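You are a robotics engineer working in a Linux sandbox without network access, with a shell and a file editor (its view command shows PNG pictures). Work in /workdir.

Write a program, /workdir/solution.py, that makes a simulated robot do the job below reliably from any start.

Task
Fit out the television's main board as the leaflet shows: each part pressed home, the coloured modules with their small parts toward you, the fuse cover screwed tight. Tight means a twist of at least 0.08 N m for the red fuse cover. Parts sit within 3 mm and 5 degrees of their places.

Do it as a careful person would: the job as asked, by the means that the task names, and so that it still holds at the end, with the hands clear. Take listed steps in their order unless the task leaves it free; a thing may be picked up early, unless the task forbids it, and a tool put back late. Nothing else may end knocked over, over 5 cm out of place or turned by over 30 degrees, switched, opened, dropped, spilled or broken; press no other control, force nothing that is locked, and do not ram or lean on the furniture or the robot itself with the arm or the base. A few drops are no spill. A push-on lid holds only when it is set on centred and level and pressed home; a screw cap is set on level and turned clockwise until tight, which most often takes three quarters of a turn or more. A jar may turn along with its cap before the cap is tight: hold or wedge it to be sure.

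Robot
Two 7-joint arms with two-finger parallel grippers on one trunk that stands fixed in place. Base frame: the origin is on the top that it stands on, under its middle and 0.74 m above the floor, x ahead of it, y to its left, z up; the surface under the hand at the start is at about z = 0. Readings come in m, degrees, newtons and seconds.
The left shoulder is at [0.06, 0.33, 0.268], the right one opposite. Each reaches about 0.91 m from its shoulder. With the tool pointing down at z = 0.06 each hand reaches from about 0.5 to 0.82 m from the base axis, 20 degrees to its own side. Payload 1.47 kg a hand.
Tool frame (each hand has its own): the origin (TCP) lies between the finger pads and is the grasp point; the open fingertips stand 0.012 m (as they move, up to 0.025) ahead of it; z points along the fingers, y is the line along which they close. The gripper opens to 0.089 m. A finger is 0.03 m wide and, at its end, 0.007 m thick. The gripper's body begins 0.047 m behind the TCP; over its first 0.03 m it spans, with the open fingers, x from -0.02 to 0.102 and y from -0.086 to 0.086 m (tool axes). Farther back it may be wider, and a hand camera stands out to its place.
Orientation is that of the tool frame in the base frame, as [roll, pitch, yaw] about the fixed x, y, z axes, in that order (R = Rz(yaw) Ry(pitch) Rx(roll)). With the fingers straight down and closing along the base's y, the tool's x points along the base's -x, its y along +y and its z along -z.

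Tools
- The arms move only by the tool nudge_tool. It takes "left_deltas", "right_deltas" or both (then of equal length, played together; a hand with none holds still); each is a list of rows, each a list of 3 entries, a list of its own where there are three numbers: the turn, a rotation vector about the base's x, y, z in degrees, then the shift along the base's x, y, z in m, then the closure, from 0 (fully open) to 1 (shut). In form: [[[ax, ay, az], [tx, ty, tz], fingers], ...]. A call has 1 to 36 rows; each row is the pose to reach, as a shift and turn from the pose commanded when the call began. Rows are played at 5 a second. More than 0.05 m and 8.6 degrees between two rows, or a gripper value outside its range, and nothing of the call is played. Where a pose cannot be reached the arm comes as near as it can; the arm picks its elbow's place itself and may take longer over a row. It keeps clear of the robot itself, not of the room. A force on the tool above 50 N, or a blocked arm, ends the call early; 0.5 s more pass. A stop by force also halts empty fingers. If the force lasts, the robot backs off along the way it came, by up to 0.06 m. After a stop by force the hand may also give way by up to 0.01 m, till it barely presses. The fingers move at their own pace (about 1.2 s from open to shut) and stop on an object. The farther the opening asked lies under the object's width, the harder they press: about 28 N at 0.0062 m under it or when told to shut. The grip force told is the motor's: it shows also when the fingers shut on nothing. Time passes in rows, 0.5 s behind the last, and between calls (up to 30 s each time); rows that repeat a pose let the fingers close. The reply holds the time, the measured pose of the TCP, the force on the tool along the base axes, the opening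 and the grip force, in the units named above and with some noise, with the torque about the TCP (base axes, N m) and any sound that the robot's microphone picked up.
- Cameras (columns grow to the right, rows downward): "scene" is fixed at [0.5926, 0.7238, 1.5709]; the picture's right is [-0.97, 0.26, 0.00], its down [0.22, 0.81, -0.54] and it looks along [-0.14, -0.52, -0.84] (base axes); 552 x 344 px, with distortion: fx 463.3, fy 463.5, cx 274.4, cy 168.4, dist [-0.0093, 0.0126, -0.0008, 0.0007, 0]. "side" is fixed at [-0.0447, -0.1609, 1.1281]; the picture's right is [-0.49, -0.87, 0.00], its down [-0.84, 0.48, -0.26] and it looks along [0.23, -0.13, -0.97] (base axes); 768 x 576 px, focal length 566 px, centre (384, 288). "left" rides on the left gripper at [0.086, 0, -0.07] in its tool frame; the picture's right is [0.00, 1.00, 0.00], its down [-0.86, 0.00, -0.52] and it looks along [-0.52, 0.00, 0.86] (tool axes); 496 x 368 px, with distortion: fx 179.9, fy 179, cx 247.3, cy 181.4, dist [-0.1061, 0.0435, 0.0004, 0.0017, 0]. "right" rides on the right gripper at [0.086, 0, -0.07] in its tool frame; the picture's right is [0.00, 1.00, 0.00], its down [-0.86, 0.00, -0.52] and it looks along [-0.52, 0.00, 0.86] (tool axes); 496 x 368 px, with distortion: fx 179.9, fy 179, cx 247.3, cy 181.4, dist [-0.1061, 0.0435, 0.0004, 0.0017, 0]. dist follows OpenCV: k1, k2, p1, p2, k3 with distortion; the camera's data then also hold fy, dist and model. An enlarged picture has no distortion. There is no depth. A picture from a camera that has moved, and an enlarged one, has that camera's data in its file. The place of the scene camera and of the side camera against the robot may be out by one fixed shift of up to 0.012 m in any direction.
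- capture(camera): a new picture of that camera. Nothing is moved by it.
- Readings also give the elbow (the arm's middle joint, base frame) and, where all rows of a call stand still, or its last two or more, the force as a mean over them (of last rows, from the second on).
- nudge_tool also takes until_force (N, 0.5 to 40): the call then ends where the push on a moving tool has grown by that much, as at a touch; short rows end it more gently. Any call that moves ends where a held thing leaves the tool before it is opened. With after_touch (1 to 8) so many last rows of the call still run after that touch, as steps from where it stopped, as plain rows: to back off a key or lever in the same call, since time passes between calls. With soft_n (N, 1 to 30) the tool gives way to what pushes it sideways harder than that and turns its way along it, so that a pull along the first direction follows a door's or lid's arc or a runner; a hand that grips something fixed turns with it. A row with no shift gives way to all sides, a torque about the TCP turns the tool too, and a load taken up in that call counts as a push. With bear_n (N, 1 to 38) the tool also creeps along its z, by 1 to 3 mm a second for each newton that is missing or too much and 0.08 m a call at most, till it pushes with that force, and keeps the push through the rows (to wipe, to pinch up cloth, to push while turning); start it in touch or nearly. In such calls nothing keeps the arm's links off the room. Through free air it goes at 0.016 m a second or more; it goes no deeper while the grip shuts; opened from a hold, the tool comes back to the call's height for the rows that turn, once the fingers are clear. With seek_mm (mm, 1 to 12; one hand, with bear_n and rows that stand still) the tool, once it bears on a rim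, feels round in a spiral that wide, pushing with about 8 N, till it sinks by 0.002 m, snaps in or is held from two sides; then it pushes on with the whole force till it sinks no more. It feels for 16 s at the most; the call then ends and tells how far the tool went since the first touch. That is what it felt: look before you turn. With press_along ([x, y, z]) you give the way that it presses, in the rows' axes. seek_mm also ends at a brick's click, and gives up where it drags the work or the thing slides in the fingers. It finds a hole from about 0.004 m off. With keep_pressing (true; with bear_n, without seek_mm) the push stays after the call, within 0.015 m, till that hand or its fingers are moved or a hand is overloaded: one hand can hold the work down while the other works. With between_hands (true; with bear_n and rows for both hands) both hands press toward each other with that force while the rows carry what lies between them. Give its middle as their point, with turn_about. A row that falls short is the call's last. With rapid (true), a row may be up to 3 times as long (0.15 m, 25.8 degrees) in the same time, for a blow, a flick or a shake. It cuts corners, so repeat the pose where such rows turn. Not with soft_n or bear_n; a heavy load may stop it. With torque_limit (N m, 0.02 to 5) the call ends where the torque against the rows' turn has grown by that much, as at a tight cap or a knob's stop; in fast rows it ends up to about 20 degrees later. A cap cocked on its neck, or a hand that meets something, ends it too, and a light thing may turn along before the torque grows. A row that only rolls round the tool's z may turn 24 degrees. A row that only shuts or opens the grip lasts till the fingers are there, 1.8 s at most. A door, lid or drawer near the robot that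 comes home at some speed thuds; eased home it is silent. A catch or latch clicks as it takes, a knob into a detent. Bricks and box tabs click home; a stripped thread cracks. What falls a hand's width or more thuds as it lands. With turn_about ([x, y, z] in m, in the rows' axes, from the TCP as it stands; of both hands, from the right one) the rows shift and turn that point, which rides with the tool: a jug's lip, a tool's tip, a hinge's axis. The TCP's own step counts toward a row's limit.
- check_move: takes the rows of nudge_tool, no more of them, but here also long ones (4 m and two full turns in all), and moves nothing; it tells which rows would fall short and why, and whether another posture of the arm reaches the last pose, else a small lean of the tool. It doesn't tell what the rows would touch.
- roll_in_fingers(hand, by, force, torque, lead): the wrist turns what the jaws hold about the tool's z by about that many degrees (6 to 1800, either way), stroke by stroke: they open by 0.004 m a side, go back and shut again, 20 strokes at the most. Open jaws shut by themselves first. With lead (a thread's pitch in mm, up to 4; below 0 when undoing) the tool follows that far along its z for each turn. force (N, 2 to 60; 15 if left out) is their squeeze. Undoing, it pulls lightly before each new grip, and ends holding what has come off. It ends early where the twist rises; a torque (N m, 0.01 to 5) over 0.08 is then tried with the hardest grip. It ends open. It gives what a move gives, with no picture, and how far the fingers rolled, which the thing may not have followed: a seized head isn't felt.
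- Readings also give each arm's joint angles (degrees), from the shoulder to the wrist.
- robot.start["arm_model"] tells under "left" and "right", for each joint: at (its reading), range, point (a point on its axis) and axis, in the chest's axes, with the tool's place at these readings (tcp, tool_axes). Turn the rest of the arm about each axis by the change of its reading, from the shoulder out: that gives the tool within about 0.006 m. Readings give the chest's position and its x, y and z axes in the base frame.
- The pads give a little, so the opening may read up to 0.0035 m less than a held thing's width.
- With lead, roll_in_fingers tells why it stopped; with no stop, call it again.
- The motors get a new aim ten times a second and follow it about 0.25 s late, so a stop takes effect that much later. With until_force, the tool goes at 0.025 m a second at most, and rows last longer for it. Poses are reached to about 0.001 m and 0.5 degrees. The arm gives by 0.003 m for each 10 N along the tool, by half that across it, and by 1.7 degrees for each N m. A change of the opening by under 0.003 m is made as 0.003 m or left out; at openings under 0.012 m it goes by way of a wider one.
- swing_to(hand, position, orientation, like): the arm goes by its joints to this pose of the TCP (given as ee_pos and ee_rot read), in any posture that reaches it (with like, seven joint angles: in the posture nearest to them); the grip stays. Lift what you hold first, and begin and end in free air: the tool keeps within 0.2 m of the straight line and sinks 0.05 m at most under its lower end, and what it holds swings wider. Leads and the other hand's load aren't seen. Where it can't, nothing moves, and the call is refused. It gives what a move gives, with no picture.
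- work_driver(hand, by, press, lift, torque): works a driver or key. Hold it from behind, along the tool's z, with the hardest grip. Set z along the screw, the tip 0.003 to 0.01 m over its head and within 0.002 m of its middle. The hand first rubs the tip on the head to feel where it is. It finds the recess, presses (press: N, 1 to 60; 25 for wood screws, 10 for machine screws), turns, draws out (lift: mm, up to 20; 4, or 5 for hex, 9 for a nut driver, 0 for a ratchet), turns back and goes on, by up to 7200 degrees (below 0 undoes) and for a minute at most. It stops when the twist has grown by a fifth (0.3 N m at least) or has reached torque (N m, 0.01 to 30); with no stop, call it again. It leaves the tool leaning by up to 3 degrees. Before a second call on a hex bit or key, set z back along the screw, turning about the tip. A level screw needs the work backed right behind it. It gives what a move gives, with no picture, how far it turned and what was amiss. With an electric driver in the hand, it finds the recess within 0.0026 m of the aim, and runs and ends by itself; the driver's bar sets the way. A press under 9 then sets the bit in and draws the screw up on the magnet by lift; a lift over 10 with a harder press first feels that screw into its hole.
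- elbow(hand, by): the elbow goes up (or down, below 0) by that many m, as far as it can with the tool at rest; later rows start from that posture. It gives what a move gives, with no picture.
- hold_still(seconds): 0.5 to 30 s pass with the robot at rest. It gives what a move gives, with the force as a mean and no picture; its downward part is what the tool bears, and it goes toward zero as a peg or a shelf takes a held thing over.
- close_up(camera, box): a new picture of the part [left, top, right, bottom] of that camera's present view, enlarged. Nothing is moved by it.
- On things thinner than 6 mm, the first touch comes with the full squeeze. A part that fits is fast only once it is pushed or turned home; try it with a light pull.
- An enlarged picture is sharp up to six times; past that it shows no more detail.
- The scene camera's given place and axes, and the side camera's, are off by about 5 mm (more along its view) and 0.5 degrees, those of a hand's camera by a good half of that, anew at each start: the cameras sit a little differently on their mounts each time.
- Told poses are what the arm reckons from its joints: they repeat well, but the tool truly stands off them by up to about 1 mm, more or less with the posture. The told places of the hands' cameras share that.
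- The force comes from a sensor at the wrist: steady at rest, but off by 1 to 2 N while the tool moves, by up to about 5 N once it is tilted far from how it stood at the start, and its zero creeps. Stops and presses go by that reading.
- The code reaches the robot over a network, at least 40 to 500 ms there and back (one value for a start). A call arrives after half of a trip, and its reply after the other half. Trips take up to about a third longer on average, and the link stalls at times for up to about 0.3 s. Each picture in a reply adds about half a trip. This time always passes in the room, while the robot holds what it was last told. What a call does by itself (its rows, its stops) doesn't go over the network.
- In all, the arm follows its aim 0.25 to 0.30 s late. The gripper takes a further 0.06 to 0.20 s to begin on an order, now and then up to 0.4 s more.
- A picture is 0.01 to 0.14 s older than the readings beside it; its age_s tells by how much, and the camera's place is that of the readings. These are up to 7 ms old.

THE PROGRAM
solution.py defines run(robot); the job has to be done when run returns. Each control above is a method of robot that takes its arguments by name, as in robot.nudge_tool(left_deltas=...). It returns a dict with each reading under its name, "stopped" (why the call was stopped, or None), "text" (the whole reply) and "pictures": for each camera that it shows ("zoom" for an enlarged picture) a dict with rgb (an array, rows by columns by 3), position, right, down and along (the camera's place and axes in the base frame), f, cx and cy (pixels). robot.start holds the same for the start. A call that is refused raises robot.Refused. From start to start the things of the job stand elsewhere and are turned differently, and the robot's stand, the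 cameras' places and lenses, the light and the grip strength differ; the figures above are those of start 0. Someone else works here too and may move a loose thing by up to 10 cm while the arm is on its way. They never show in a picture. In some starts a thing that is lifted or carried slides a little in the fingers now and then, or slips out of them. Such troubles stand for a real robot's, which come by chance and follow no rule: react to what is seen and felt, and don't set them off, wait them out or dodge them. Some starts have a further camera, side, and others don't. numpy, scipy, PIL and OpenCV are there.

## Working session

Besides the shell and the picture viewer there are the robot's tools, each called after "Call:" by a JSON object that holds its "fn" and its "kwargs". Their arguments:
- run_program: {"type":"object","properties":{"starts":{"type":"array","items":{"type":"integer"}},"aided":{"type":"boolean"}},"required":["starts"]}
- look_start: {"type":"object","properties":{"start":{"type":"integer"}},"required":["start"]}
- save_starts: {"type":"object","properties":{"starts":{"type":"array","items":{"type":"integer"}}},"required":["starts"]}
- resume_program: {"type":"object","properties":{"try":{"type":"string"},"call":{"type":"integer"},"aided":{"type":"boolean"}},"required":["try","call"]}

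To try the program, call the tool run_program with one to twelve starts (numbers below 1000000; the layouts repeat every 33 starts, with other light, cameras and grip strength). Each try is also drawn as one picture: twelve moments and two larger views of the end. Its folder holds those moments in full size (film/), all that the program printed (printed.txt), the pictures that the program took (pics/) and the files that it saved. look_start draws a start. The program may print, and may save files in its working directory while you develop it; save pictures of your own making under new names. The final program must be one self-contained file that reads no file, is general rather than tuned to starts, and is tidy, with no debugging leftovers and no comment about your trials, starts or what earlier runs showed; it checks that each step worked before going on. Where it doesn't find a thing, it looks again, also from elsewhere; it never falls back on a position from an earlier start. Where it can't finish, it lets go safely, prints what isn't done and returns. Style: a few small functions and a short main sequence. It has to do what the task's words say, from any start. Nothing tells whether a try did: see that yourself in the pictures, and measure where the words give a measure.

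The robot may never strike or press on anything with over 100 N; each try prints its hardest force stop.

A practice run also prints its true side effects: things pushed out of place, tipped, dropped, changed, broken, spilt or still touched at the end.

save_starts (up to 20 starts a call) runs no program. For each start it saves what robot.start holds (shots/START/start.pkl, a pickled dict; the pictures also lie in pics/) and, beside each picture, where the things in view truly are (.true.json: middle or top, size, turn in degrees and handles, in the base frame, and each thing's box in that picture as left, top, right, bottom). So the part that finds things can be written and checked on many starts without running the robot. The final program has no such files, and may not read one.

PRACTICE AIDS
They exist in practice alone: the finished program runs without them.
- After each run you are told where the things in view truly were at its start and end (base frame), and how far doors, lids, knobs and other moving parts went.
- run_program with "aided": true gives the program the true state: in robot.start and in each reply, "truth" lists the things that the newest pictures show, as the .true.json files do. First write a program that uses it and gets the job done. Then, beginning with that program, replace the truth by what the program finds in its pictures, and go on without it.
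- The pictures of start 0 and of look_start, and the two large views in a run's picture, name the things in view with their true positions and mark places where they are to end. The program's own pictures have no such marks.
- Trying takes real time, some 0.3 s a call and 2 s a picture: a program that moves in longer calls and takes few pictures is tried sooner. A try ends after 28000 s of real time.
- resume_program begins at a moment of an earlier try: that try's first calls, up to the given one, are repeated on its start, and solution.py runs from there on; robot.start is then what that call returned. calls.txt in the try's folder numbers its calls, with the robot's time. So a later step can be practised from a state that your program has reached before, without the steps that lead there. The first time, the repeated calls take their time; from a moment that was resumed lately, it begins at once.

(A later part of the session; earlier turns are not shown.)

```bash
cd /workdir && cat src/30_vision.py src/35_search.py
```

```text
# ---------------------------------------------------------------- pictures

def sample(image, pixels):
    return cv2.remap(image, pixels.astype(np.float32), None, cv2.INTER_LINEAR, borderMode=cv2.BORDER_REPLICATE)


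class View:
    """An enlarged (so undistorted) picture, the pose of its camera and the robot's limbs that may be in it."""

    def __init__(self, picture, mount, wood, limbs):
        axes = Rotation.from_matrix(np.column_stack([picture[k] for k in ("right", "down", "along")]))
        self.told = pose(picture["position"], axes.as_matrix())
        self.pose, self.wood, self.limbs = self.told @ mount, wood, limbs
        self.f, self.centre = picture["f"], np.array([picture["cx"], picture["cy"]])
        self.rgb = picture["rgb"].astype(np.float32)
        self.size = np.array(self.rgb.shape[1::-1])
        self.columns, self.rows = self.size // 2        # of the grid on which colours are judged
        self.grid = np.stack(np.meshgrid(np.arange(self.columns), np.arange(self.rows)), -1) * 2 + 0.5

    @property
    def eye(self):
        return self.pose[:3, 3]

    @cached_property
    def slopes(self):
        level = cv2.GaussianBlur(np.log(self.rgb + 25), (0, 0), 0.8)
        return [cv2.Scharr(level, -1, *order, scale=1 / 32) for order in ((1, 0), (0, 1))]

    @cached_property
    def tones(self):
        """Brightness, red against green and green against blue on the grid, as logarithms."""
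        return np.log(sample(self.rgb, self.grid).reshape(-1, 3) + 10) @ [[1 / 3, 1, 0], [1 / 3, -1, 1], [1 / 3, 0, -1]]

    @cached_property
    def likeness(self):
        """How well each colour suits each point of the grid: 0 for the best one, down to -4."""
        tones = (self.tones - self.wood).T.astype(np.float32, order="C")

        def chance(shade):
            off = sum(((tone - mean) / width) ** 2 for tone, mean, width in zip(tones, shade, shade[3:]))
            return (1 + off / 7) ** -5 / math.prod(shade[3:])

        chances = np.array([sum(map(chance, shades)) / len(shades) for shades in PALETTE.values()])
        return np.vstack([np.log(chances / chances.max(0) + 0.02), np.full_like(tones[0], -0.7)])

    def project(self, points):
        local = apply(inverse(self.pose), points)
        return local[..., :2] / np.maximum(local[..., 2:], 1e-6) * self.f + self.centre

    def rays(self):
        flat = (self.grid.reshape(-1, 2) - self.centre) / self.f
        return np.c_[flat, np.ones(len(flat))] @ self.pose[:3, :3].T

    def shows(self, points, border):
        pixels = self.project(points)
        return ((pixels > border) & (pixels < self.size - 1 - border)).all(-1)


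class Sight:
    """A view, the depth that the known bodies have in it and how well they explain its colours."""

    def __init__(self, view, bodies):
        self.view, self.rays = view, view.rays()
        self.depth, self.colour = np.full(len(self.rays), 10.0), np.full(len(self.rays), UNKNOWN)
        self.add(view.limbs + bodies)

    def add(self, bodies):
        depth, colour = cast(bodies, self.view.eye, self.rays)
        self.colour, self.depth = np.where(depth < self.depth, colour, self.colour), np.minimum(depth, self.depth)
        self.__dict__.pop("explained", None)

    @cached_property
    def explained(self):
        colours = self.colour.astype(np.uint8).reshape(self.view.rows, -1)
        borders = cv2.morphologyEx(colours, cv2.MORPH_GRADIENT, np.ones((3, 3), np.uint8)).ravel() > 0
        like = np.take_along_axis(self.view.likeness, self.colour[None], 0)[0]
        return np.where(borders, np.maximum(like, -0.7), like)

    def spots(self, points):
        """The grid's index for points in the camera's axes (x, y, z first), and whether they are in plain view."""
        view, depth = self.view, np.maximum(points[2], 1e-3)
        column, row = (((points[k] / depth * view.f + view.centre[k] + 0.5) / 2).astype(np.int32) for k in (0, 1))
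        inside = (column > 1) & (column < view.columns - 2) & (row > 1) & (row < view.rows - 2)
        index = (row * view.columns + column) * inside
        return index, inside & (depth < self.depth[index] + 3 * MM)

    def sees(self, points):
        return self.spots(apply(inverse(self.view.pose), points).T)[1]

    def judge(self, skin, poses):
        """For each pose: how much better than the known bodies the skin explains the view, and its area in view."""
        local = (inverse(self.view.pose) @ poses)[:, :3].astype(np.float32)
        points = np.c_[skin.points, np.ones(len(skin.points))].T.astype(np.float32)
        index, seen = self.spots(local.transpose(1, 0, 2) @ points)
        to_eye = -unit(np.einsum("nij,ni->nj", local[:, :, :3], local[:, :, 3]))
        mirrors = (skin.colours == METAL) & (poses[:, 2, :3] @ skin.normals.T < 0.5)
        area = np.maximum(to_eye @ skin.normals.T, 0) * (seen & ~mirrors) * skin.area / MM ** 2
        return np.array([(area * (self.view.likeness[skin.colours, index] - self.explained[index])).sum(1), area.sum(1)])


class Edges:
    """A model's edge points that a sight shows, and the steps in the picture within so many mm across them."""

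    def __init__(self, sight, solids, T, reach, body=()):
        view = self.view = sight.view
        eye = apply(inverse(T), view.eye)
        point, inset, along, contour = (np.concatenate(a) for a in zip(*(solid.outline(eye) for solid in solids)))
        keep = np.flatnonzero(sight.sees(apply(T, point)))
        depth, _ = cast([([*solids, *body], np.eye(4))], eye, point[keep] - eye)
        keep = keep[(1 - depth) * np.linalg.norm(point[keep] - eye, axis=1) < 0.3 * MM]
        self.points, self.weight = (point + inset)[keep], np.where(contour[keep], 1.0, 0.5)
        if len(keep):
            self.width = max(2, round(reach * MM * view.f / np.linalg.norm(self.points - eye, axis=1).mean()))
            self.search(apply(T, self.points), along[keep] @ T[:3, :3].T)

    def search(self, points, along):
        self.pixels = self.view.project(points)
        tangent = unit(self.view.project(points + along * 0.1 * MM) - self.pixels)
        self.normal = tangent[:, ::-1] * [1, -1]
        offsets = np.arange(-self.width - 1, self.width + 2)
        lines = self.pixels[:, None] + offsets[:, None] * self.normal[:, None]
        du, dv = (sum(sample(image, lines + k * tangent[:, None]) for k in (-2, 0, 2)) / 3 for image in self.view.slopes)
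        across, lengthwise = (((du * way[:, :1, None] + dv * way[:, 1:, None]) ** 2).sum(2)
                              for way in (self.normal, tangent))
        step = np.sqrt(np.maximum(across - 3 * lengthwise, 0))
        before, here, after = step[:, :-2], step[:, 1:-1], step[:, 2:]
        peak = (here > before) & (here >= after)
        self.where = offsets[1:-1] + peak * 0.5 * (before - after) / np.minimum(before - 2 * here + after, -1e-9)
        self.strength = peak * here ** 2 / (here ** 2 + 0.03 ** 2)

    def pull(self, T, narrow):
        """The normal equations that draw the pose to the nearest steps, and how much of the edges has one."""
        view, world, sigma = self.view, apply(T, self.points), max(0.7, narrow * self.width)
        now = view.project(world)
        miss = self.where - ((now - self.pixels) * self.normal).sum(1, keepdims=True)
        share = self.strength * np.exp(-0.5 * (miss / sigma) ** 2)
        support = share.sum(1)
        miss = (share * miss).sum(1) / (support + 1e-9)
        trust = self.weight * support / (support + 0.15) / (2 * sigma) ** 2
        gradient = np.c_[self.normal * view.f, -(self.normal * (now - view.centre)).sum(1)] @ view.pose[:3, :3].T
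        gradient /= (world - view.eye) @ view.pose[:3, 2:3]
        jacobian = np.c_[gradient, np.cross(world - T[:3, 3], gradient)]
        return jacobian.T @ (jacobian * trust[:, None]), jacobian.T @ (miss * trust), self.weight @ share.max(1)


def edges_in(sights, *model):
    return [edges for sight in sights if len((edges := Edges(sight, *model)).points)]


def align(solids, T, sights, leeway, reaches=(3, 1.5, 0.8)):
    """Move a model onto the edges in the sights; returns its pose and the share of its edges that was found."""
    prior, stiffness = T, np.linalg.inv(leeway @ leeway.T)
    for reach in reaches:
        groups = edges_in(sights, solids, T, reach)
        if not groups:
            return T, 0.0
        for narrow in (0.6, 0.45, 0.35, 0.3, 0.3):
            matrix, pull, found = map(sum, zip(*(edges.pull(T, narrow) for edges in groups)))
            T = displaced(T, np.linalg.solve(matrix + stiffness, pull + stiffness @ step_between(T, prior)))
    return T, found / (sum(edges.weight.sum() for edges in groups) + 3)


def solve_mount(views, seen, board):
    """The camera's mount and the board's pose that best explain where each view has seen the board."""
    marks = lattice((-0.09, 0, 0.09), (-0.16, -0.05, 0.05, 0.16), (0.034,))
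    leeway = np.r_[spread(3, 0.3).diagonal(), spread([50, 50, 0.5], [0.05, 0.05, 5]).diagonal()]

    def bearings(camera, T):
        return unit(apply(inverse(camera) @ T, marks))

    def misses(x):
        mount, T = displaced(np.eye(4), x[:6]), displaced(board, x[6:])
        errors = [bearings(view.told @ mount, T) - bearings(view.pose, where) for view, where in zip(views, seen)]
        return np.r_[np.ravel(errors) / 0.003, x / leeway]

    x = least_squares(misses, np.zeros(12), x_scale=leeway).x
    return displaced(np.eye(4), x[:6]), displaced(board, x[6:])
# ---------------------------------------------------------------- finding things

RNG = np.random.default_rng(0)
UPRIGHT, LYING, UPSIDE_DOWN = [np.eye(4)], [turn(Y, 90), turn(Y, -90), turn(X, 90)], [turn(X, 180)]
QUARTER_TURNS = [pose(axes=axes) for axes in Rotation.create_group("O").as_matrix().round()]
BENCH_SKIN, BOARD_SKIN, LEAFLET_SKIN = Skin(FRAME + TRAYS, 1500), Skin(BOARD, 9000), Skin(LEAFLET, 600)


def judge(skin, poses, sights):
    return sum(sight.judge(skin, poses) for sight in sights)


def climb(skin, poses, sights, leeway, keeps=(32, 20, 14, 10, 8, 8, 6, 6)):
    """Shake the best of the poses, ever more gently, toward the colours in the sights; the best come first."""
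    gains = np.concatenate([judge(skin, poses[k:k + 400], sights)[0] for k in range(0, len(poses), 400)])
    for stage, keep in enumerate(keeps):
        trials = np.repeat(poses[np.argsort(-gains)[:keep]], 14, axis=0)
        steps = RNG.normal(size=(len(trials), 6)) @ leeway.T * 0.78 ** stage
        steps[::14] = 0
        turns = Rotation.from_rotvec(steps[:, 3:]).as_matrix()
        arms = trials[:, :3, :3] @ skin.points.mean(0)
        trials[:, :3, 3] += steps[:, :3] + arms - np.einsum("nij,nj->ni", turns, arms)
        trials[:, :3, :3] = turns @ trials[:, :3, :3]
        gains = judge(skin, trials, sights)[0].reshape(-1, 14)
        poses, gains = trials[gains.argmax(1) + np.arange(0, len(trials), 14)], gains.max(1)
    return poses[np.argsort(-gains)]


def resting(kind, feet, rests, step=15):
    """The poses in which a part rests over points of the floor, at every so many degrees of heading."""
    ways = [pose(np.abs(rest[2, :3]) @ kind.half * Z) @ turn(Z, yaw) @ rest @ pose(-kind.middle)
            for rest in rests for yaw in range(0, 360, step)]
    return np.concatenate([pose(foot) @ np.array(ways) for foot in feet])


def floor_under(bodies, points):
    """The points dropped onto the bodies, and the colour that each lands on."""
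    eye = np.array([0.3, -0.1, 100.0])
    rays = points * [1, 1, 0] - eye
    depth, colour = cast(bodies, eye, rays)
    return eye + rays * np.minimum(depth, 2)[:, None], colour


def hot_spots(kind, floor, sights, count):
    """The points of the floor over which the sights show most of the part's colours."""
    size, heat = 2 * np.prod(kind.half) ** (1 / 3), np.zeros(len(floor))
    colours = [colour for colour in PALETTE if np.mean(kind.skin.colours == colour) > 0.2]
    for sight in sights:
        view = sight.view
        width = max(2, round(0.35 * size * view.f / np.median(sight.depth)))
        gain = cv2.blur((view.likeness[colours].max(0) - sight.explained).reshape(view.rows, -1), (width, width))
        index, seen = sight.spots(apply(inverse(view.pose), floor + 0.7 * size * Z).T)
        heat += seen * np.maximum(gain.ravel()[index], -0.3)
    found = []
    while len(found) < count and heat.max() > 0.3:
        found.append(floor[heat.argmax()])
        heat[np.linalg.norm(floor - found[-1], axis=1) < 30 * MM] = 0
    return found


def pick_out(wanted, floor, sights):
    """Find the wanted kinds (a list with repeats) over the floor's points, the plainest first: (kind, pose) pairs."""
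    candidates, found = [], []
    for kind in dict.fromkeys(wanted):
        for foot in hot_spots(kind, floor, sights, wanted.count(kind) + 1):
            near = [sight for sight in sights if sight.view.shows(foot, -40)]
            poses = resting(kind, [foot], UPRIGHT + LYING + UPSIDE_DOWN)
            candidates.append((kind, climb(kind.skin, poses, near, spread([6, 6, 1], [0, 0, 12]))[:1], near))
    while candidates:
        verdicts = [judge(kind.skin, poses, near)[:, 0] for kind, poses, near in candidates]
        best = int(np.argmax([gain - 0.5 * area for gain, area in verdicts]))
        (kind, poses, near), (gain, area) = candidates.pop(best), verdicts[best]
        if gain > 0.7 * area + 40 and wanted.count(kind) > [each for each, _ in found].count(kind):
            T, support = align(kind.solids, poses[0], near, spread([3, 3, 1], [3, 3, 6]), (4, 2))
            if support > 0.25:
                found.append((kind, T))
                for sight in near:
                    sight.add([(kind.solids, T)])
    return found


def twins(kind, T):
    """The distinct poses in which the part would fill about the same space."""
    found = []
    for twist in sorted(QUARTER_TURNS, key=lambda twist: -twist.trace()):
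        same = any(np.allclose(other[:3, 2], twist[:3, 2]) if kind.round else
                   np.isclose(other @ kind.spins, twist).all((1, 2)).any() for other in found)
        if not same and np.abs(np.abs(twist[:3, :3]) @ kind.half - kind.half).max() < 2.5 * MM:
            found.append(twist)
    return [T @ pose(kind.middle) @ twist @ pose(-kind.middle) for twist in found]


def merit(kind, T, support, sights):
    """How well a pose fits: by the share of its edges that was found, by its colours and by its marks."""
    gain, area = judge(kind.skin, T[None], sights)[:, 0]
    marks = edges_in(sights, kind.marks, T, 1.0, kind.solids) if kind.marks else []
    shown = sum(edges.pull(T, 0.6)[2] - 0.3 * edges.weight.sum() for edges in marks)
    return (4 * support + gain / (0.5 * area + len(sights) * 2 * np.prod(kind.half / MM) ** (2 / 3))
            + 2 * shown / (sum(edges.weight.sum() for edges in marks) + 8))


def pinpoint(kind, guesses, sights, tumbled=False):
    """The pose of a part in close sights, from guesses at it, and the share of its edges that was found."""
    if tumbled:
        middle = apply(guesses[0], kind.middle)
        guesses = np.array([pose(middle, axes) @ pose(-kind.middle) for axes in Rotation.random(600, RNG).as_matrix()])
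    leeway = spread(6, 15) if tumbled else spread([6, 6, 3], [4, 4, 12])
    poses = climb(kind.skin, guesses, sights, leeway, keeps=(60, 40, 24, 16, 12, 10, 8, 8, 6))

    def best_of(starts):
        fits = [align(kind.solids, T, sights, spread(4, 8)) for T in starts]
        return max(fits, key=lambda fit: merit(kind, *fit, sights))

    T, support = best_of(twins(kind, best_of([*poses[:4], guesses[0]])[0]))
    if kind.round:
        level = unit(np.cross(T[:3, 2], Z if abs(T[2, 2]) < 0.95 else X))
        T = pose(T[:3, 3], np.column_stack([np.cross(level, T[:3, 2]), level, T[:3, 2]]))
    return T, support


def find_board(sights):
    """The board with its trays, anywhere before the robot."""
    headings = np.array([turn(Z, yaw) for yaw in range(-24, 25, 8)])
    poses = np.concatenate([pose(at) @ headings for at in lattice(np.arange(0.15, 0.6, 0.025), np.arange(-0.6, 0.5, 0.025))])
    T = climb(BENCH_SKIN, poses, sights, spread([10, 10, 0], [0, 0, 3]), keeps=(8, 6, 4, 3, 2, 2, 2, 2, 1))[0]
    return align(BOARD + TRAYS, T, sights, spread([8, 8, 0], [0, 0, 2]), (8, 4))


def find_leaflet(board, sights):
    """The leaflet behind the board, in its own leaning frame."""
    places = lattice(np.arange(0.1, 0.35, 0.03), np.arange(-0.3, 0.31, 0.03))
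    T = climb(LEAFLET_SKIN, np.array([board @ pose(at) @ LEAFLET_LEAN for at in places]), sights,
              spread([10, 10, 0], [0, 0, 3]), keeps=(8, 6, 4, 3, 2, 2))[0]
    return max((align(LEAFLET, pose(back * board[:3, 0]) @ T, sights, spread([20, 20, 0], [0, 0, 5]), (20, 10, 5, 3))
                for back in np.arange(-0.12, 0.121, 0.02)), key=lambda fit: fit[1])
```

```bash
cd /workdir && cat src/40_motion.py src/50_cell.py; cat dev/core.py dev/label1.py dev/label2.py dev/build.py dev/layouts.py dev/room.py
```

```text
# ---------------------------------------------------------------- moving an arm

class Setback(Exception):
    """A step didn't go as planned."""


class Arm:
    def __init__(self, robot, side):
        self.robot, self.side = robot, side
        self.mount = np.eye(4)      # the camera's true pose from its told one
        self.closure = 0.0
        self.read(robot.start)

    def read(self, reply):
        def reading(name):
            return np.array(reply[f"{self.side}_{name}"], float)
        self.tcp = pose(reading("ee_pos"), Rotation.from_euler("xyz", reading("ee_rot"), degrees=True).as_matrix())
        self.joints = reading("joint angles") * SENSE[self.side]
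        self.force, self.torque, self.opening = reading("contact_force"), reading("torque"), float(reading("opening"))
        self.stopped = reply.get("stopped")
        self.heard = " ".join(line for line in reply.get("text", "").split("\n") if line.startswith("heard"))
        return reply

    def call(self, control, **arguments):
        self.stopped = None
        try:
            return self.read(getattr(self.robot, control)(**arguments))
        except self.robot.Refused as refusal:
            raise Setback(f"{control} was refused: {refusal}") from None

    def play(self, steps, **options):
        rows = [[np.degrees(step[3:]).tolist(), step[:3].tolist(), self.closure] for step in steps]
        self.call("nudge_tool", **{f"{self.side}_deltas": rows}, **options)

    def slide(self, goal, pace=25 * MM, settle=1, **options):
        """Go straight to the goal, so far a row."""
        step = step_between(self.tcp, goal)
        count = max(1, int(np.ceil(max(np.linalg.norm(step[:3]) / pace, np.degrees(np.linalg.norm(step[3:])) / 6))))
        count = min(count, 36 - settle)
        self.play([step * min(1, row / count) for row in range(1, count + settle + 1)], **options)

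    def set_opening(self, opening):
        self.closure = float(np.clip(1 - opening / WIDEST, 0, 1))
        self.play([np.zeros(6)])

    def swing(self, joints, goal=None):
        """One straight move of the joints; it fails if the tool doesn't arrive."""
        goal = tool_pose(self.side, joints) if goal is None else goal
        self.call("swing_to", hand=self.side, position=goal[:3, 3].tolist(), like=(joints * SENSE[self.side]).tolist(),
                  orientation=Rotation.from_matrix(goal[:3, :3]).as_euler("xyz", degrees=True).tolist())
        if self.stopped or np.linalg.norm(self.tcp[:3, 3] - goal[:3, 3]) > 10 * MM:
            raise Setback(f"the {self.side} arm didn't arrive: {self.stopped}")

    def hops(self, goal, least):
        """Split a straight move of the joints till the tool keeps close to a straight line in each piece."""
        for count in range(least, 8):
            line = np.linspace(self.joints, goal, 8 * count + 1)
            path = (links(self.side, line)[:, 7] @ TOOL)[:, :3, 3]
            chords = np.concatenate([np.linspace(a, b, 9)[:-1] for a, b in zip(path[::8], path[8::8])])
            if np.linalg.norm(path[:-1] - chords, axis=1).max() < 0.1 and (chords - path[:-1])[:, 2].max() < 0.035:
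                break
        return line[8::8]

    def snapshot(self, points=None):
        """An enlarged picture that takes in the points, or the whole view."""
        lens = self.robot.start["pictures"][self.side]
        size = np.array(lens["rgb"].shape[1::-1])
        low, high = np.zeros(2), size
        if points is not None:
            local = apply(inverse(self.tcp @ CAMERA @ self.mount), points)
            flat = np.clip(local[:, :2] / np.maximum(local[:, 2:], 0.01), -1.4, 1.4)
            bulge = np.polyval([*lens["dist"][1::-1], 1], (flat ** 2).sum(1, keepdims=True))
            pixels = flat * bulge * lens["f"] + [lens["cx"], lens["cy"]]
            low = np.clip(pixels.min(0), 0, size - 20)
            high = np.clip(pixels.max(0), low + 20, size)
        box = np.round([*low, *high]).astype(int).tolist()
        return View(self.robot.close_up(camera=self.side, box=box)["pictures"]["zoom"], self.mount)
# ---------------------------------------------------------------- the work cell

CRUISE = 95 * MM        # between jobs the hands and their loads keep above this
NO_POINTS = np.empty((0, 3))


class Cell:
    """The two arms and what is known of the things round them."""

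    def __init__(self, robot):
        self.arms = [Arm(robot, side) for side in SHOULDER]
        self.board = self.leaflet = None
        self.parts = []
        self.rng = np.random.default_rng(0)

    def other(self, arm):
        return self.arms[arm is self.arms[0]]

    def fixtures(self):
        bodies = [(STAND, np.eye(4))]
        if self.board is not None:
            bodies += [(TABLE + SURROUNDS + TRAYS + BOARD, self.board), (LEAFLET, self.leaflet @ LEAFLET_LEAN)]
        return bodies

    def obstacles(self, arm, bodies, other_at=PARKED):
        hand = hand_balls(WIDEST)
        hand = hand[hand[:, 3] > 0]
        balls = np.c_[arm_balls(self.other(arm).side, other_at[None], hand)[0], np.r_[LINK_BALLS[:, 3], hand[:, 3]]]
        return Obstacles(self.fixtures() + bodies, np.vstack([MAST, balls]))

    def airspace(self, arm, other_at=PARKED):
        return self.obstacles(arm, [([block(UNKNOWN, 4000, 4000, (0, CRUISE / MM))], np.eye(4))], other_at)

    def travel(self, arm, goal, load=NO_POINTS):
        """Swing the arm to the goal posture along a clear way, with the other arm out of it."""
        other = self.other(arm)
        if goal is not PARKED and stride(other.joints, PARKED) > 0.1:
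            self.travel(other, PARKED)
        airspace, trouble = self.airspace(arm, other.joints), "no clear way"
        for attempt in range(6):
            way = find_way(arm.side, arm.joints, goal, hand_balls(arm.opening, load), airspace, self.rng, attempt > 1)
            try:
                for corner in way or []:
                    for hop in arm.hops(corner, least=1 + attempt % 3):
                        arm.swing(hop)
                if way:
                    return
            except Setback as setback:
                if arm.stopped:
                    raise
                trouble = setback
        raise Setback(f"the {arm.side} arm can't get there: {trouble}")

    def viewpoint(self, arm, target, distance, yaws=range(0, 360, 30), leans=(0, 20, -20), accept=None):
        """The best (cost, posture) from which the arm's camera sees the target from that far, or None."""
        airspace, hand, found = self.airspace(arm), hand_balls(WIDEST), []
        for lean, yaw in itertools.product(leans, yaws):
            T = turn(Z, yaw) @ DOWN @ turn(Y, lean)
            eye = T @ CAMERA
            T[:3, 3] = target - distance * eye[:3, :3] @ unit(np.array([0, -0.3, 1])) - eye[:3, 3]
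            if airspace.hand_gaps([T], hand)[0] > SAFE and (accept is None or accept((T @ CAMERA)[:3, 3])):
                best = reachable(arm.side, [T], hand, airspace, arm.joints)
                if best:
                    found.append((best[0] + abs(lean) / 200, best[1]))
        return min(found, key=lambda option: option[0], default=None)
import glob,json,pickle,sys,time
sys.path.insert(0,'/workdir/dev')
for _f in sorted(glob.glob('/workdir/src/[0-8]*.py')): exec(compile(open(_f).read(),_f,'exec'))
from mont import mont
np.set_printoptions(precision=2,suppress=True,linewidth=200)
def pic(f):
    d=json.load(open(f[:-4]+'.json')); d['rgb']=cv2.imread(f)[...,::-1].copy(); return d
def draw(view,bodies,K=2,others=(),crop=None):
    sight=Sight(view,list(others))
    im=cv2.resize(view.rgb[...,::-1].astype(np.uint8),None,fx=K,fy=K,interpolation=cv2.INTER_CUBIC); allp=[]
    for solids,T in bodies:
        e=Edges(sight,solids,T,1); p,w=e.points,e.weight
        uv=(view.project(apply(T,p))+0.5)*K-0.5; allp+=list(uv)
        for q,ww in zip(uv,w): cv2.circle(im,tuple(int(round(c*16)) for c in q),14,(0,255,0) if ww>.7 else (255,0,255),-1,cv2.LINE_AA,4)
    if crop and allp:
        lo=np.maximum(np.min(allp,0)-crop,0).astype(int); hi=(np.max(allp,0)+crop).astype(int); im=im[lo[1]:hi[1],lo[0]:hi[0]]
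    return im
def fit_dims(make,dims,items,sig=3.0,reaches=(2,1,1,0.6),fixed=(),leeway=None,verbose=True):
    """items: list of [T,views]; make(dims)->solids. Joint fit of dims and each item's pose."""
    keys=[k for k in dims if k not in fixed]; dims=dict(dims); d0=dict(dims); n=len(keys)
    leeway=spread([5,5,0.3],[.1,.1,5]) if leeway is None else leeway; leeway=leeway.diagonal(); T0=[it[0] for it in items]
    for reach in reaches:
        base=make(dims); pert=[make({**dims,k:dims[k]+1e-3}) for k in keys]; rows=[]
        for ii,(T,views) in enumerate(items):
            for v in views:
                eye=apply(inverse(T),v.eye)
                def pts(solids):
                    out=[]
                    for s,b in zip(solids,base):
                        if s.edges.shape!=b.edges.shape: s=b
                        o=s.outline(eye); ob=b.outline(eye)
                        if len(o[0])!=len(ob[0]): o=ob
                        out.append(o[0]+o[1])
                    return np.concatenate(out)
                allp=pts(base); v.sight=getattr(v,'sight',None) or Sight(v,list(getattr(v,'others',()))); e=Edges(v.sight,base,T,reach); p,w=e.points,e.weight
                if len(p)<5: continue
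                from scipy.spatial import cKDTree
                idx=cKDTree(allp).query(p)[1]
                width,pix,nor,where,st=e.width,e.pixels,e.normal,e.where,e.strength
                J=np.zeros((len(p),n+6*len(items)))
                for j in range(n):
                    ch=[i for i,(s,b) in enumerate(zip(pert[j],base)) if s.edges.shape!=b.edges.shape or s.bevel!=b.bevel or not np.array_equal(s.edges,b.edges)]
                    if ch: J[:,j]=((v.project(apply(T,pts([pert[j][i] if i in ch else base[i] for i in range(len(base))])[idx]))-pix)*nor).sum(1)/1e-3
                for j in range(6): J[:,n+6*ii+j]=((v.project(apply(displaced(T,np.eye(6)[j]*1e-6),p))-pix)*nor).sum(1)/1e-6
                rows.append((J,where,st,w,width))
        x=np.zeros(n+6*len(items)); pw=np.r_[np.full(n,sig),np.tile(leeway,len(items))]**-2.
        xp=np.r_[[d0[k]-dims[k] for k in keys],np.concatenate([step_between(it[0],t0) for it,t0 in zip(items,T0)])]
        for narrow in (.6,.5,.4,.35,.3,.3,.3,.3):
            A=np.diag(pw); b=pw*(xp-x); fs=0;tt=0
            for J,where,st,w,width in rows:
                sg=max(.7,narrow*width); miss=where-(J@x)[:,None]; sh=st*np.exp(-.5*(miss/sg)**2); su=sh.sum(1); m=(sh*miss).sum(1)/(su+1e-9); tr=w*su/(su+.15)/(2*sg)**2
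                A+=J.T@(J*tr[:,None]); b+=J.T@(m*tr); fs+=w@sh.max(1); tt+=w.sum()
            x+=np.linalg.solve(A,b)
        for j,k in enumerate(keys): dims[k]+=x[j]
        for ii,it in enumerate(items): it[0]=displaced(it[0],x[n+6*ii:n+6*ii+6])
    sd=np.sqrt(np.diag(np.linalg.inv(A)))
    if verbose: print('support %.2f'%(fs/tt),' '.join('%s=%.2f%s'%(k,dims[k],'?' if sd[j]>0.3 else '') for j,k in enumerate(keys)))
    return dims
def dataset(run):
    d=pickle.load(open(run+'/data.pkl','rb'))
    for v in d['views']: v['pic']['rgb']=cv2.imdecode(v['pic']['rgb'],1)
    return d
from core import *
from layouts import things
C=pickle.load(open('dev/cal13.pkl','rb'))
NAMES={'blue p':MODULES['blue'],'green ':MODULES['green'],'red pl':MODULES['red'],'white ':MODULES['white'],'yellow':MODULES['yellow'],'copper':CAN,'flybac':FLYBACK,'heat s':SINK,'long f':FUSE,'orange':RELAY,'power ':POWER,'smooth':CAPACITOR,'tuner ':TUNER}
def load13(s):
    d=dataset(f'runs/013_start{s}'); V=[]; wood={}
    for r in d['views']:
        M,B=C[s][r['side']]
        L=[b for side,q in r['joints'].items() for b in limbs(side,q,r['tcp'] if side==r['side'] else tool_pose(side,q),WIDEST)]
        v=View(r['pic'],M,0,L); v.tag=r['tag']; v.side=r['side']; v.B=B; V.append(v)
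        if v.tag=='wide':
            rays=v.rays(); P=v.eye-rays*(v.eye[2]/rays[:,2:]); m=(P[:,0]>.1)&(P[:,0]<.55)&(abs(P[:,1])<.55)&(rays[:,2]<0); wood[v.side]=np.median(v.tones[m],0)
        v.wood=wood[v.side]
    T={}
    for t in things(s%33)+d['truth']: T[(t['name'],tuple(np.round(t['centre'],3)))]=t
    return d['B'],V,list(T.values())
def show(v):
    pal=np.array([(120,160,190),(90,70,70),(40,110,170),(220,220,255),(0,0,0),(170,170,170),(255,255,255),(0,0,255),(0,120,255),(30,60,120),(0,255,255),(0,200,0),(255,60,0),(255,0,255)],np.uint8)
    return cv2.resize(pal[v.likeness[:-1].argmax(0)].reshape(184,248,3),None,fx=2,fy=2,interpolation=0)
from label1 import *
INV=[k for k,_ in STEPS]
def survey13(s):
    B0,V,T=load13(s); t0=time.time()
    B,sb=find_board([Sight(v,[(STAND,np.eye(4)),([block(WOOD,4000,4000,(-40,0))],np.eye(4))]) for v in V if v.tag=='wide'])
    line='B %s %.2f'%((B-B0)[:2,3]*1e3,sb); B=B0
    fix=[(STAND,np.eye(4)),(TABLE+SURROUNDS+TRAYS+NESTS+BOARD,B)]
    L,sl=find_leaflet(B,[Sight(v,fix) for v in V if v.tag in('wide',)]); fix.append((LEAFLET,L)); line+=' L %s %.2f'%(((inverse(B)@L)[:2,3]*1e3).round(),sl)
    S=[Sight(v,fix) for v in V if v.tag=='survey']
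    F,col=floor_under([fix[0],(TABLE+SURROUNDS+TRAYS+FRAME,B),fix[2]],apply(B,lattice(np.arange(-.41,.43,.006),np.arange(-.57,.62,.006)))); F=F[(col==WOOD)|(col==SLATE)]
    t1=time.time(); found=[]; wanted=list(INV); used=set()
    for rnd in range(4):
        new=pick_out(wanted,F,S); found+=new
        for k,_ in new: wanted.remove(k)
        if not new or not wanted: break
    for t in T:
        k=NAMES[t['name'][:6]]; ds=[(np.linalg.norm(apply(P,k.middle)-t['centre'])*1e3,i) for i,(kk,P) in enumerate(found) if kk is k]
        d,i=min(ds,default=(999,-1)); tilt=np.degrees(np.arccos(np.clip(found[i][1][2,2],-1,1)))
        if d<15: used.add(i)
        if d>6 or abs(tilt-t['tilt'])>30 and k is not CAN and 'plug' not in t['name']: line+=' %s %.0fmm %.0f/%d'%(t['name'][:6],d,tilt,t['tilt'])
    print(s,len(found),'%.1f %.1f'%(t1-t0,time.time()-t1),line,'| extra',[k.name for i,(k,P) in enumerate(found) if i not in used],flush=True)
    return (L@inverse(LEAFLET_LEAN),[(k.name,P) for k,P in found]),draw([v for v in V if v.tag=='bench'][s%2],[(k.solids,P) for k,P in found]+[fix[-1]],K=1)
if __name__=='__main__':
    from multiprocessing import Pool
    R=Pool(2).map(survey13,list(C),1)
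    pickle.dump({s:r[0] for s,r in zip(C,R)},open('dev/found13.pkl','wb')); mont([r[1] for r in R],4,scale=1)
import sys,glob
extra=sys.argv[1:]
files=sorted(glob.glob('/workdir/src/[0-8]*.py'))+(extra or glob.glob('/workdir/src/9*.py'))
parts=[open(f).read().rstrip()+'\n' for f in files]
open('/workdir/solution.py','w').write('\n\n'.join(parts))
import json,glob,collections,pickle,numpy as np,cv2
def things(s):
    th={}
    for f in glob.glob(f'/workdir/shots/{s}/pics/*.true.json'):
        for t in json.load(open(f))['things']:
            th[(t['name'],tuple(t['centre']))]=t
    return list(th.values())
if __name__=='__main__':
    names=collections.Counter()
    for s in range(33):
        T=things(s)
        for t in T: names[(t['name'],tuple(t['size']),t['tilt'])]+=1
        red=[t for t in T if t['name'].startswith('red pl')][0]
        odd=[(t['name'][:8],t['tilt'],t['foot_top_z']) for t in T if ('plug' not in t['name'] and 'long fuse' not in t['name'] and (t['tilt'] not in (0,90) or abs(t['foot_top_z'][0])>0.0005 or abs(t['foot_top_z'][1]-(t['size'][1] if t['tilt']==90 else t['size'][2]))>0.0015))]
        print(s,red['centre'],red['yaw'],odd)
    for k,v in sorted(names.items()): print(k,v)
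import sys; sys.path.insert(0,'/workdir/dev')
from ortho import *
from layouts import things
from mont import mont
def board(s): 
    r=[t for t in things(s) if t['name'].startswith('red pl')][0]['centre']; return np.array([r[0]+0.013,r[1]-0.282,0])
if __name__=='__main__':
    st=[];S=1000
    for s in range(33):
        d=load(f'shots/{s}/pics/000_side.png')
        if d['p'][2]<1: continue
        st.append(rect(d,board(s)+[0.6,1.0,0],[0,-1,0],[-1,0,0],(1800,1100),S))
    st=np.array(st); N=len(st)
    white=(st.min(-1)>170)&(st.max(-1).astype(int)-st.min(-1)<35); st[white]=0
    n=(st.max(-1)==0).sum(0); st.sort(0); idx=np.minimum(n+(N-n)//2,N-1)
    im=np.take_along_axis(st,idx[None,...,None].repeat(3,-1),0)[0]
    cv2.imwrite('dev/m.png',grid(im,S,1.0,-1,0.6,-1,step=0.05,lab=2))
```

```bash
cd /workdir && cat dev/s8.py dev/s7.py dev/mont.py dev/fit_palette.py dev/em.py; cat runs/013_start0/printed.txt | head -30; ls runs/013_start0
```

```text
import time,os,pickle
def run(robot):
    np.set_printoptions(precision=1,suppress=True,linewidth=200)
    out=open('log.txt','w'); data=[]
    def P(*a): print(*a,file=out,flush=True)
    t0=time.time(); cell=Cell(robot)
    red=[t for t in robot.start['truth'] if t['name'].startswith('red pl')][0]['centre']; B=pose([red[0]+.013,red[1]-.282,0])
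    truth={}
    def snap(a,tag,pts=None):
        v=a.snapshot(pts); k=len(data)
        data.append(dict(tag=tag,side=a.side,tcp=a.tcp,joints={b.side:b.joints for b in cell.arms},opening=a.opening,pic=dict(rgb=cv2.imencode('.png',v.rgb)[1],position=v.told[:3,3],right=v.told[:3,0],down=v.told[:3,1],along=v.told[:3,2],f=v.f,cx=v.centre[0],cy=v.centre[1])))
    rd=Arm.read
    def read(self,r):
        for t in r.get('truth',[]): truth[(t['name'],tuple(np.round(t['centre'],2)))]=t
        return rd(self,r)
    Arm.read=read
    def box(c,hx,hy): return np.array([np.add(c,[a*hx,b*hy,0]) for a in (-1,0,1) for b in (-1,0,1)])
    for a in cell.arms: cell.travel(a,PARKED)
    for a in cell.arms: snap(a,'wide'); snap(a,'bench',box([.4,-.15,0],.3,.5))
    cell.board=B; cell.leaflet=B@pose([.14,0,0])
    for a in cell.arms:
        for k,yaw in enumerate((0,90,180,270)):
            c=apply(B,[0,0,.03]); r=cell.viewpoint(a,c,0.25,yaws=(yaw-30,yaw,yaw+30))
            if r is None: P('no view',a.side,yaw); continue
            try: cell.travel(a,r[1])
            except Setback as e: P(e); continue
            a.play([np.zeros(6)]); snap(a,'board',box(c,.115,.185))
    for a in cell.arms: cell.travel(a,PARKED)
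    for a in cell.arms:
        for u in (-.16,.19):
            for v in ((.33,0) if a.side=='left' else (0,-.37)): snap(a,'survey',box(apply(B,[u,v,0]),.2,.22))
    pickle.dump(dict(B=B,views=data,truth=list(truth.values())),open('data.pkl','wb'))
    P('wall',time.time()-t0)
    if os.getcwd().endswith('start0'):
        a=cell.arms[0]; Q=turn(Z,-90)@DOWN; up=pose([0,0,.1]); src=B@pose([-.013,.282,0.069])@Q; h=hand_balls(WIDEST)
        cell.leaflet=B@pose([.2,0,0])
        q=np.array([-17.3,30.3,-52.2,102.7,-152.7,-60.3,10.4]); q2=np.array([-30.5,28.5,-34.2,97.2,-72.3,1.2,-70.8])
        cell.travel(a,q); a.set_opening(.03); a.slide(src); a.set_opening(0); a.slide(tool_pose('left',q))
        def tr(tag,goal):
            try: a.swing(goal); P(tag,'ok',a.joints-goal,tool_pose('left',goal)[:3,3]*1000); return True
            except Setback as e: P(tag,e,goal,tool_pose('left',goal)[:3,3]*1000); return False
        for f in (1,.9,1.15,.7,.5,.25,2):
            if tr(f'frac {f}',q+(q2-q)*f): tr('back',q)
        T=tool_pose('left',q); O=cell.airspace(a)
        for lean in (30,-30,60,-60):
            r=reachable('left',[pose([0,0,.05])@T@turn(Y,lean)],h,O,a.joints)
            if r: tr(f'lean {lean}',r[1])
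        T=pose([.2,.25,.15])@DOWN; cell.travel(a,reachable('left',[T],h,O,a.joints)[1]); cell.travel(a,reachable('left',[pose([.45,0.1,.15])@turn(Z,180)@DOWN],h,O,a.joints)[1])
        try: a.swing(a.joints,pose([0,0,-.06])@a.tcp); P('low ok'); a.swing(a.joints,pose([0,0,-.02])@a.tcp); P('low2 ok',a.tcp[2,3]); a.swing(a.joints,pose([0,0,-.013])@a.tcp); P('into ok',a.force)
        except Setback as e: P('low',e,a.tcp[2,3])
import time
def run(robot):
    np.set_printoptions(precision=1,suppress=True,linewidth=200)
    out=open('log.txt','w')
    def P(*a): print(*a,file=out,flush=True)
    P('wall',time.time())
    import os; P(os.getcwd(),os.path.exists('/workdir/dev/core.py'))
    A={s:Arm(robot,s) for s in SHOULDER}; rng=np.random.default_rng(0)
    red=[t for t in robot.start['truth'] if t['name'].startswith('red pl')][0]['centre']; B=pose([red[0]+.013,red[1]-.282,0])
    def obst(side,room=True):
        o='left' if side=='right' else 'right'
        balls=np.c_[arm_balls(o,A[o].joints[None],BODY_BALLS)[0],np.r_[LINK_BALLS[:,3],BODY_BALLS[:,3]]]
        return Obstacles([(TABLE+SURROUNDS,B),(LEAFLET,B@pose([.2,0,0])@LEAFLET_LEAN),(STAND,np.eye(4)),([block(0,3000,3000,(0,90))],np.eye(4))],np.vstack([MAST,balls]))
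    h=hand_balls(WIDEST)
    def travel(a,q):
        for w in find_way(a.side,a.joints,q,h,obst(a.side),rng):
            for hop in a.hops(w):
                t=a.t if hasattr(a,'t') else 0; q0=a.joints
                try: a.swing(hop)
                except Setback as e: P('SETBACK',e,q0,hop); return False
                P('  hop',hop-q0,'err',a.joints-hop)
        return True
    for a in A.values(): travel(a,PARKED)
    a=A['right']; n=0
    while n<7:
        T=pose([rng.uniform(0,.6),rng.uniform(-.8,.1),.2])@turn(Z,rng.uniform(0,360))@DOWN@turn(Y,rng.choice([0,0,30,-60]))
        O=obst('right'); T2=pose([0,0,-.07])@T
        if O.hand_gaps([T,T2],h).min()<SAFE: continue
        r=reachable('right',[T,T2],h,O,a.joints)
        if r is None: continue
        n+=1
        if not travel(a,r[1]): continue
        q0=a.joints; P('at',q0,step_between(T,a.tcp)*1000); a.slide(T2); Q=postures('right',T2); Q=Q[np.nanargmin(stride(Q,q0))]
        P(' down',a.joints-q0,'expected',Q-q0,step_between(T2,a.tcp)*1000); a.slide(T); P(' up',a.joints-q0,step_between(T,a.tcp)*1000)
    travel(a,PARKED); a=A['left']
    def tr(name): return [(t['centre'],t['yaw'],t['tilt']) for t in a.call('hold_still',seconds=0.5).get('truth',[]) if name in t['name']]
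    Q=turn(Z,-90)@DOWN
    for mode,name in enumerate(('blue','yellow','red')):
        k=MODULES[name]; src=B@pose([*np.array(NESTS[k])*MM,0.069])@Q; dst=B@pose([*np.array(STEPS[mode][1])*MM,0.091])@Q
        up=pose([0,0,.08]); travel(a,reachable('left',[up@src,src],h,obst('left'),a.joints)[1])
        t=a.call('hold_still',seconds=.5)['t']; a.set_opening(.03); P('opening',a.opening); a.slide(src); a.set_opening(0); P('shut',a.opening,a.call('hold_still',seconds=.5)['t']-t); a.slide(up@src)
        travel(a,reachable('left',[up@dst,dst],h,obst('left'),a.joints)[1]); a.slide(pose([0,0,.01])@dst); f0=a.force
        def show(tag): P(name,tag,step_between(dst,a.tcp)*[1e3,1e3,1e3,57,57,57],a.force-f0,a.torque*100,a.heard,a.stopped,tr(name))
        show('start')
        if mode==0: a.play([np.zeros(6)]*10,bear_n=30,soft_n=2); show('bearsoft')
        if mode==1: a.slide(pose([0,0,-.04])@dst,pace=3*MM,until_force=36,soft_n=2); show('untilsoft')
        if mode==2:
            a.play([np.zeros(6)]*10,bear_n=30,soft_n=2); show('bearsoft'); a.slide(pose([0,0,-.008])@a.tcp,pace=2*MM,until_force=2); show('resync')
        a.set_opening(.022); show('open')
        if mode==0:
            T=pose([0,0,.002])@a.tcp
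            try: a.swing(a.joints,T); show('swing2')
            except Setback as e: P(e)
        a.slide(pose([0,0,.05])@a.tcp); show('up50')
    P('wall',time.time())
import sys,cv2,numpy as np,glob
def mont(files,cols,out='/workdir/dev/m.png',rot=False,scale=1):
    T=[]
    for f in files:
        im=cv2.imread(f) if isinstance(f,str) else f
        if rot: im=cv2.rotate(im,cv2.ROTATE_180)
        if scale!=1: im=cv2.resize(im,None,fx=scale,fy=scale,interpolation=cv2.INTER_AREA if scale<1 else cv2.INTER_CUBIC)
        im=im.copy()
        if isinstance(f,str): cv2.putText(im,f.split('/')[-1][:3],(3,15),0,.5,(0,255,255),1)
        T.append(im)
    h=max(t.shape[0] for t in T); w=max(t.shape[1] for t in T)
    T=[cv2.copyMakeBorder(t,0,h-t.shape[0],0,w-t.shape[1],cv2.BORDER_CONSTANT) for t in T]
    while len(T)%cols: T.append(np.zeros_like(T[0]))
    cv2.imwrite(out,np.vstack([np.hstack(T[i:i+cols]) for i in range(0,len(T),cols)]))
if __name__=='__main__':
    run,cols=sys.argv[1],int(sys.argv[2]); rot='r' in sys.argv[4:]; sc=[float(a[1:]) for a in sys.argv[4:] if a.startswith('s')]
    ids=[]
    for a in sys.argv[3].split(','):
        ids+=list(range(int(a.split('-')[0]),int(a.split('-')[-1])+1))
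    d=glob.glob(f'/workdir/runs/{run}*')[0]
    mont([f for i in ids for f in sorted(glob.glob(f'{d}/pics/{i:03d}_*.png'))],cols,rot=rot,scale=sc[0] if sc else 1)
from label1 import *
KIND={k.name:k for k,_ in STEPS}
poses=pickle.load(open('dev/poses13.pkl','rb')); found=pickle.load(open('dev/found13.pkl','rb'))
rng=np.random.default_rng(0); data={c:[] for c in range(13)}
for s in C:
    B,V,T=load13(s); L,F=found[s]
    parts=[(KIND[n].solids,P) for n,P in poses[s]]+[(COVER.solids,P) for n,P in F if n=='fuse cover']
    for v in V:
        if v.tag=='wide': continue
        S=Sight(v,[(STAND,np.eye(4)),(TABLE+SURROUNDS+TRAYS+NESTS+BOARD,v.B),(LEAFLET,L@LEAFLET_LEAN)]+parts)
        col=S.colour.reshape(184,248); P=(S.rays*S.depth[:,None]).reshape(184,248,3)
        n=unit(np.cross(np.gradient(P,axis=0),np.gradient(P,axis=1))); t=(v.tones-v.wood).reshape(184,248,3)
        for c in range(13):
            m=cv2.erode((col==c).astype(np.uint8),np.ones((7,7) if c in(WOOD,PAPER,CIRCUIT) else (3,3) if c==SLATE else (2,2),np.uint8))>0
            if c not in (WOOD,PAPER,CIRCUIT,SLATE): m=cv2.erode((col==c).astype(np.uint8),cv2.getStructuringElement(cv2.MORPH_CROSS,(3,3)))>0
            if c==METAL: m&=abs(n[...,2])>.7
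            x=t[m]; k=int(min(len(x),400,len(x)*.5)); data[c].append(x[rng.permutation(len(x))[:k]])
data={c:np.vstack(x) for c,x in data.items()}; pickle.dump(data,open('dev/tones.pkl','wb'))
im=[]
for c,x in data.items():
    t=np.zeros((300,600,3),np.uint8)
    for (i,j,ox,sx,sy,cx,cy) in ((1,2,0,110,90,130,170),(0,2,300,90,90,190,170)):
        H=np.histogram2d(cy-x[:,j]*sy,cx+x[:,i]*sx,bins=(300,300),range=((0,300),(0,300)))[0]; t[:,ox:ox+300]=cv2.applyColorMap((np.log1p(H)/np.log1p(H.max())*255).astype(np.uint8),cv2.COLORMAP_INFERNO)
        cv2.line(t,(ox+cx,0),(ox+cx,300),(90,90,90)); cv2.line(t,(ox,cy),(ox+300,cy),(90,90,90))
    cv2.putText(t,'WOOD SLATE CIRCUIT PAPER BLACK METAL WHITE RED ORANGE COPPER YELLOW GREEN BLUE'.split()[c]+' %d'%len(x),(5,20),0,.6,(255,255,255),1); im.append(t)
cv2.imwrite('dev/m2.png',cv2.resize(cv2.imread('dev/m.png'),None,fx=.8,fy=.8,interpolation=cv2.INTER_AREA)); mont(im,4,scale=.7)
import pickle,numpy as np
D=pickle.load(open('/workdir/dev/tones.pkl','rb')); rng=np.random.default_rng(1)
N='WOOD SLATE CIRCUIT PAPER BLACK METAL WHITE RED ORANGE COPPER YELLOW GREEN BLUE'.split()
K=dict(WOOD=2,SLATE=1,CIRCUIT=4,PAPER=3,BLACK=2,METAL=2,WHITE=2,RED=2,ORANGE=2,COPPER=3,YELLOW=2,GREEN=1,BLUE=2)
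FLOOR=np.array([.15,.025,.03])
def fit(x,k):
    best=None
    for rep in range(5):
        mu=x[rng.choice(len(x),k)]; sd=np.tile(x.std(0),(k,1)); w=np.ones(k)/k
        for it in range(60):
            d=(((x[:,None]-mu)/sd)**2).sum(2); p=w*(1+d/7)**-5/sd.prod(1); tot=p.sum(1)+.15; r=p/tot[:,None]; u=r*10/(7+d)
            mu=u.T@x/u.sum(0)[:,None]; sd=np.sqrt(np.einsum('nk,nkj->kj',u,(x[:,None]-mu)**2)/r.sum(0)[:,None]+(FLOOR*.6)**2); sd=np.maximum(sd,FLOOR); w=r.sum(0)/r.sum()
        ll=np.log(tot).mean()
        if best is None or ll>best[0]: best=(ll,mu,sd,w)
    return best
out="# How each colour looks beside the bench's wood: shades of a mean tone (see View.tones) and its three spreads.\nPALETTE = {\n"
for c,n in enumerate(N):
    x=D[c]; x=x[rng.permutation(len(x))[:12000]]
    if n=='WOOD': x=x[(x[:,2]>-.09)]
    if n in('YELLOW','ORANGE'): x=x[x[:,2]>.05]
    if n=='RED': x=x[x[:,1]>.15]
    if n=='BLUE': x=x[x[:,1]<-.15]
    if n=='GREEN': x=x[x[:,1]<-.2]
    if n=='COPPER': x=x[x[:,2]>-.12]
    ll,mu,sd,w=fit(x,K[n]); print(n,len(x),round(ll,2),w.round(2))
    rows=['('+', '.join('%.2f'%v for v in np.r_[m,s])+')' for m,s in sorted(zip(mu.tolist(),sd.tolist()))]
    out+=f'    {n}: ['+(',\n'+' '*(7+len(n))).join(', '.join(rows[i:i+2]) for i in range(0,len(rows),2))+'],\n'
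open('/workdir/src/16_palette.py','w').write((out+'}\n').replace('-0.00','0.00')); print(out)
Traceback (most recent call last):
  File "solution.py", line 725, in run
    T=pose([.2,.25,.15])@DOWN; cell.travel(a,reachable('left',[T],h,O,a.joints)[1]); cell.travel(a,reachable('left',[pose([.45,0.1,.15])@turn(Z,180)@DOWN],h,O,a.joints)[1])
                               ~~~~~~~~~~~^^^^^^^^^^^^^^^^^^^^^^^^^^^^^^^^^^^^^^^^^
  File "solution.py", line 662, in travel
    raise Setback(f"the {arm.side} arm can't get there: {trouble}")
<run_path>.Setback: the left arm can't get there: swing_to was refused: it found no way there; nothing moved
calls.txt
data.pkl
film
film.png
log.txt
pics
printed.txt
solution.py
```

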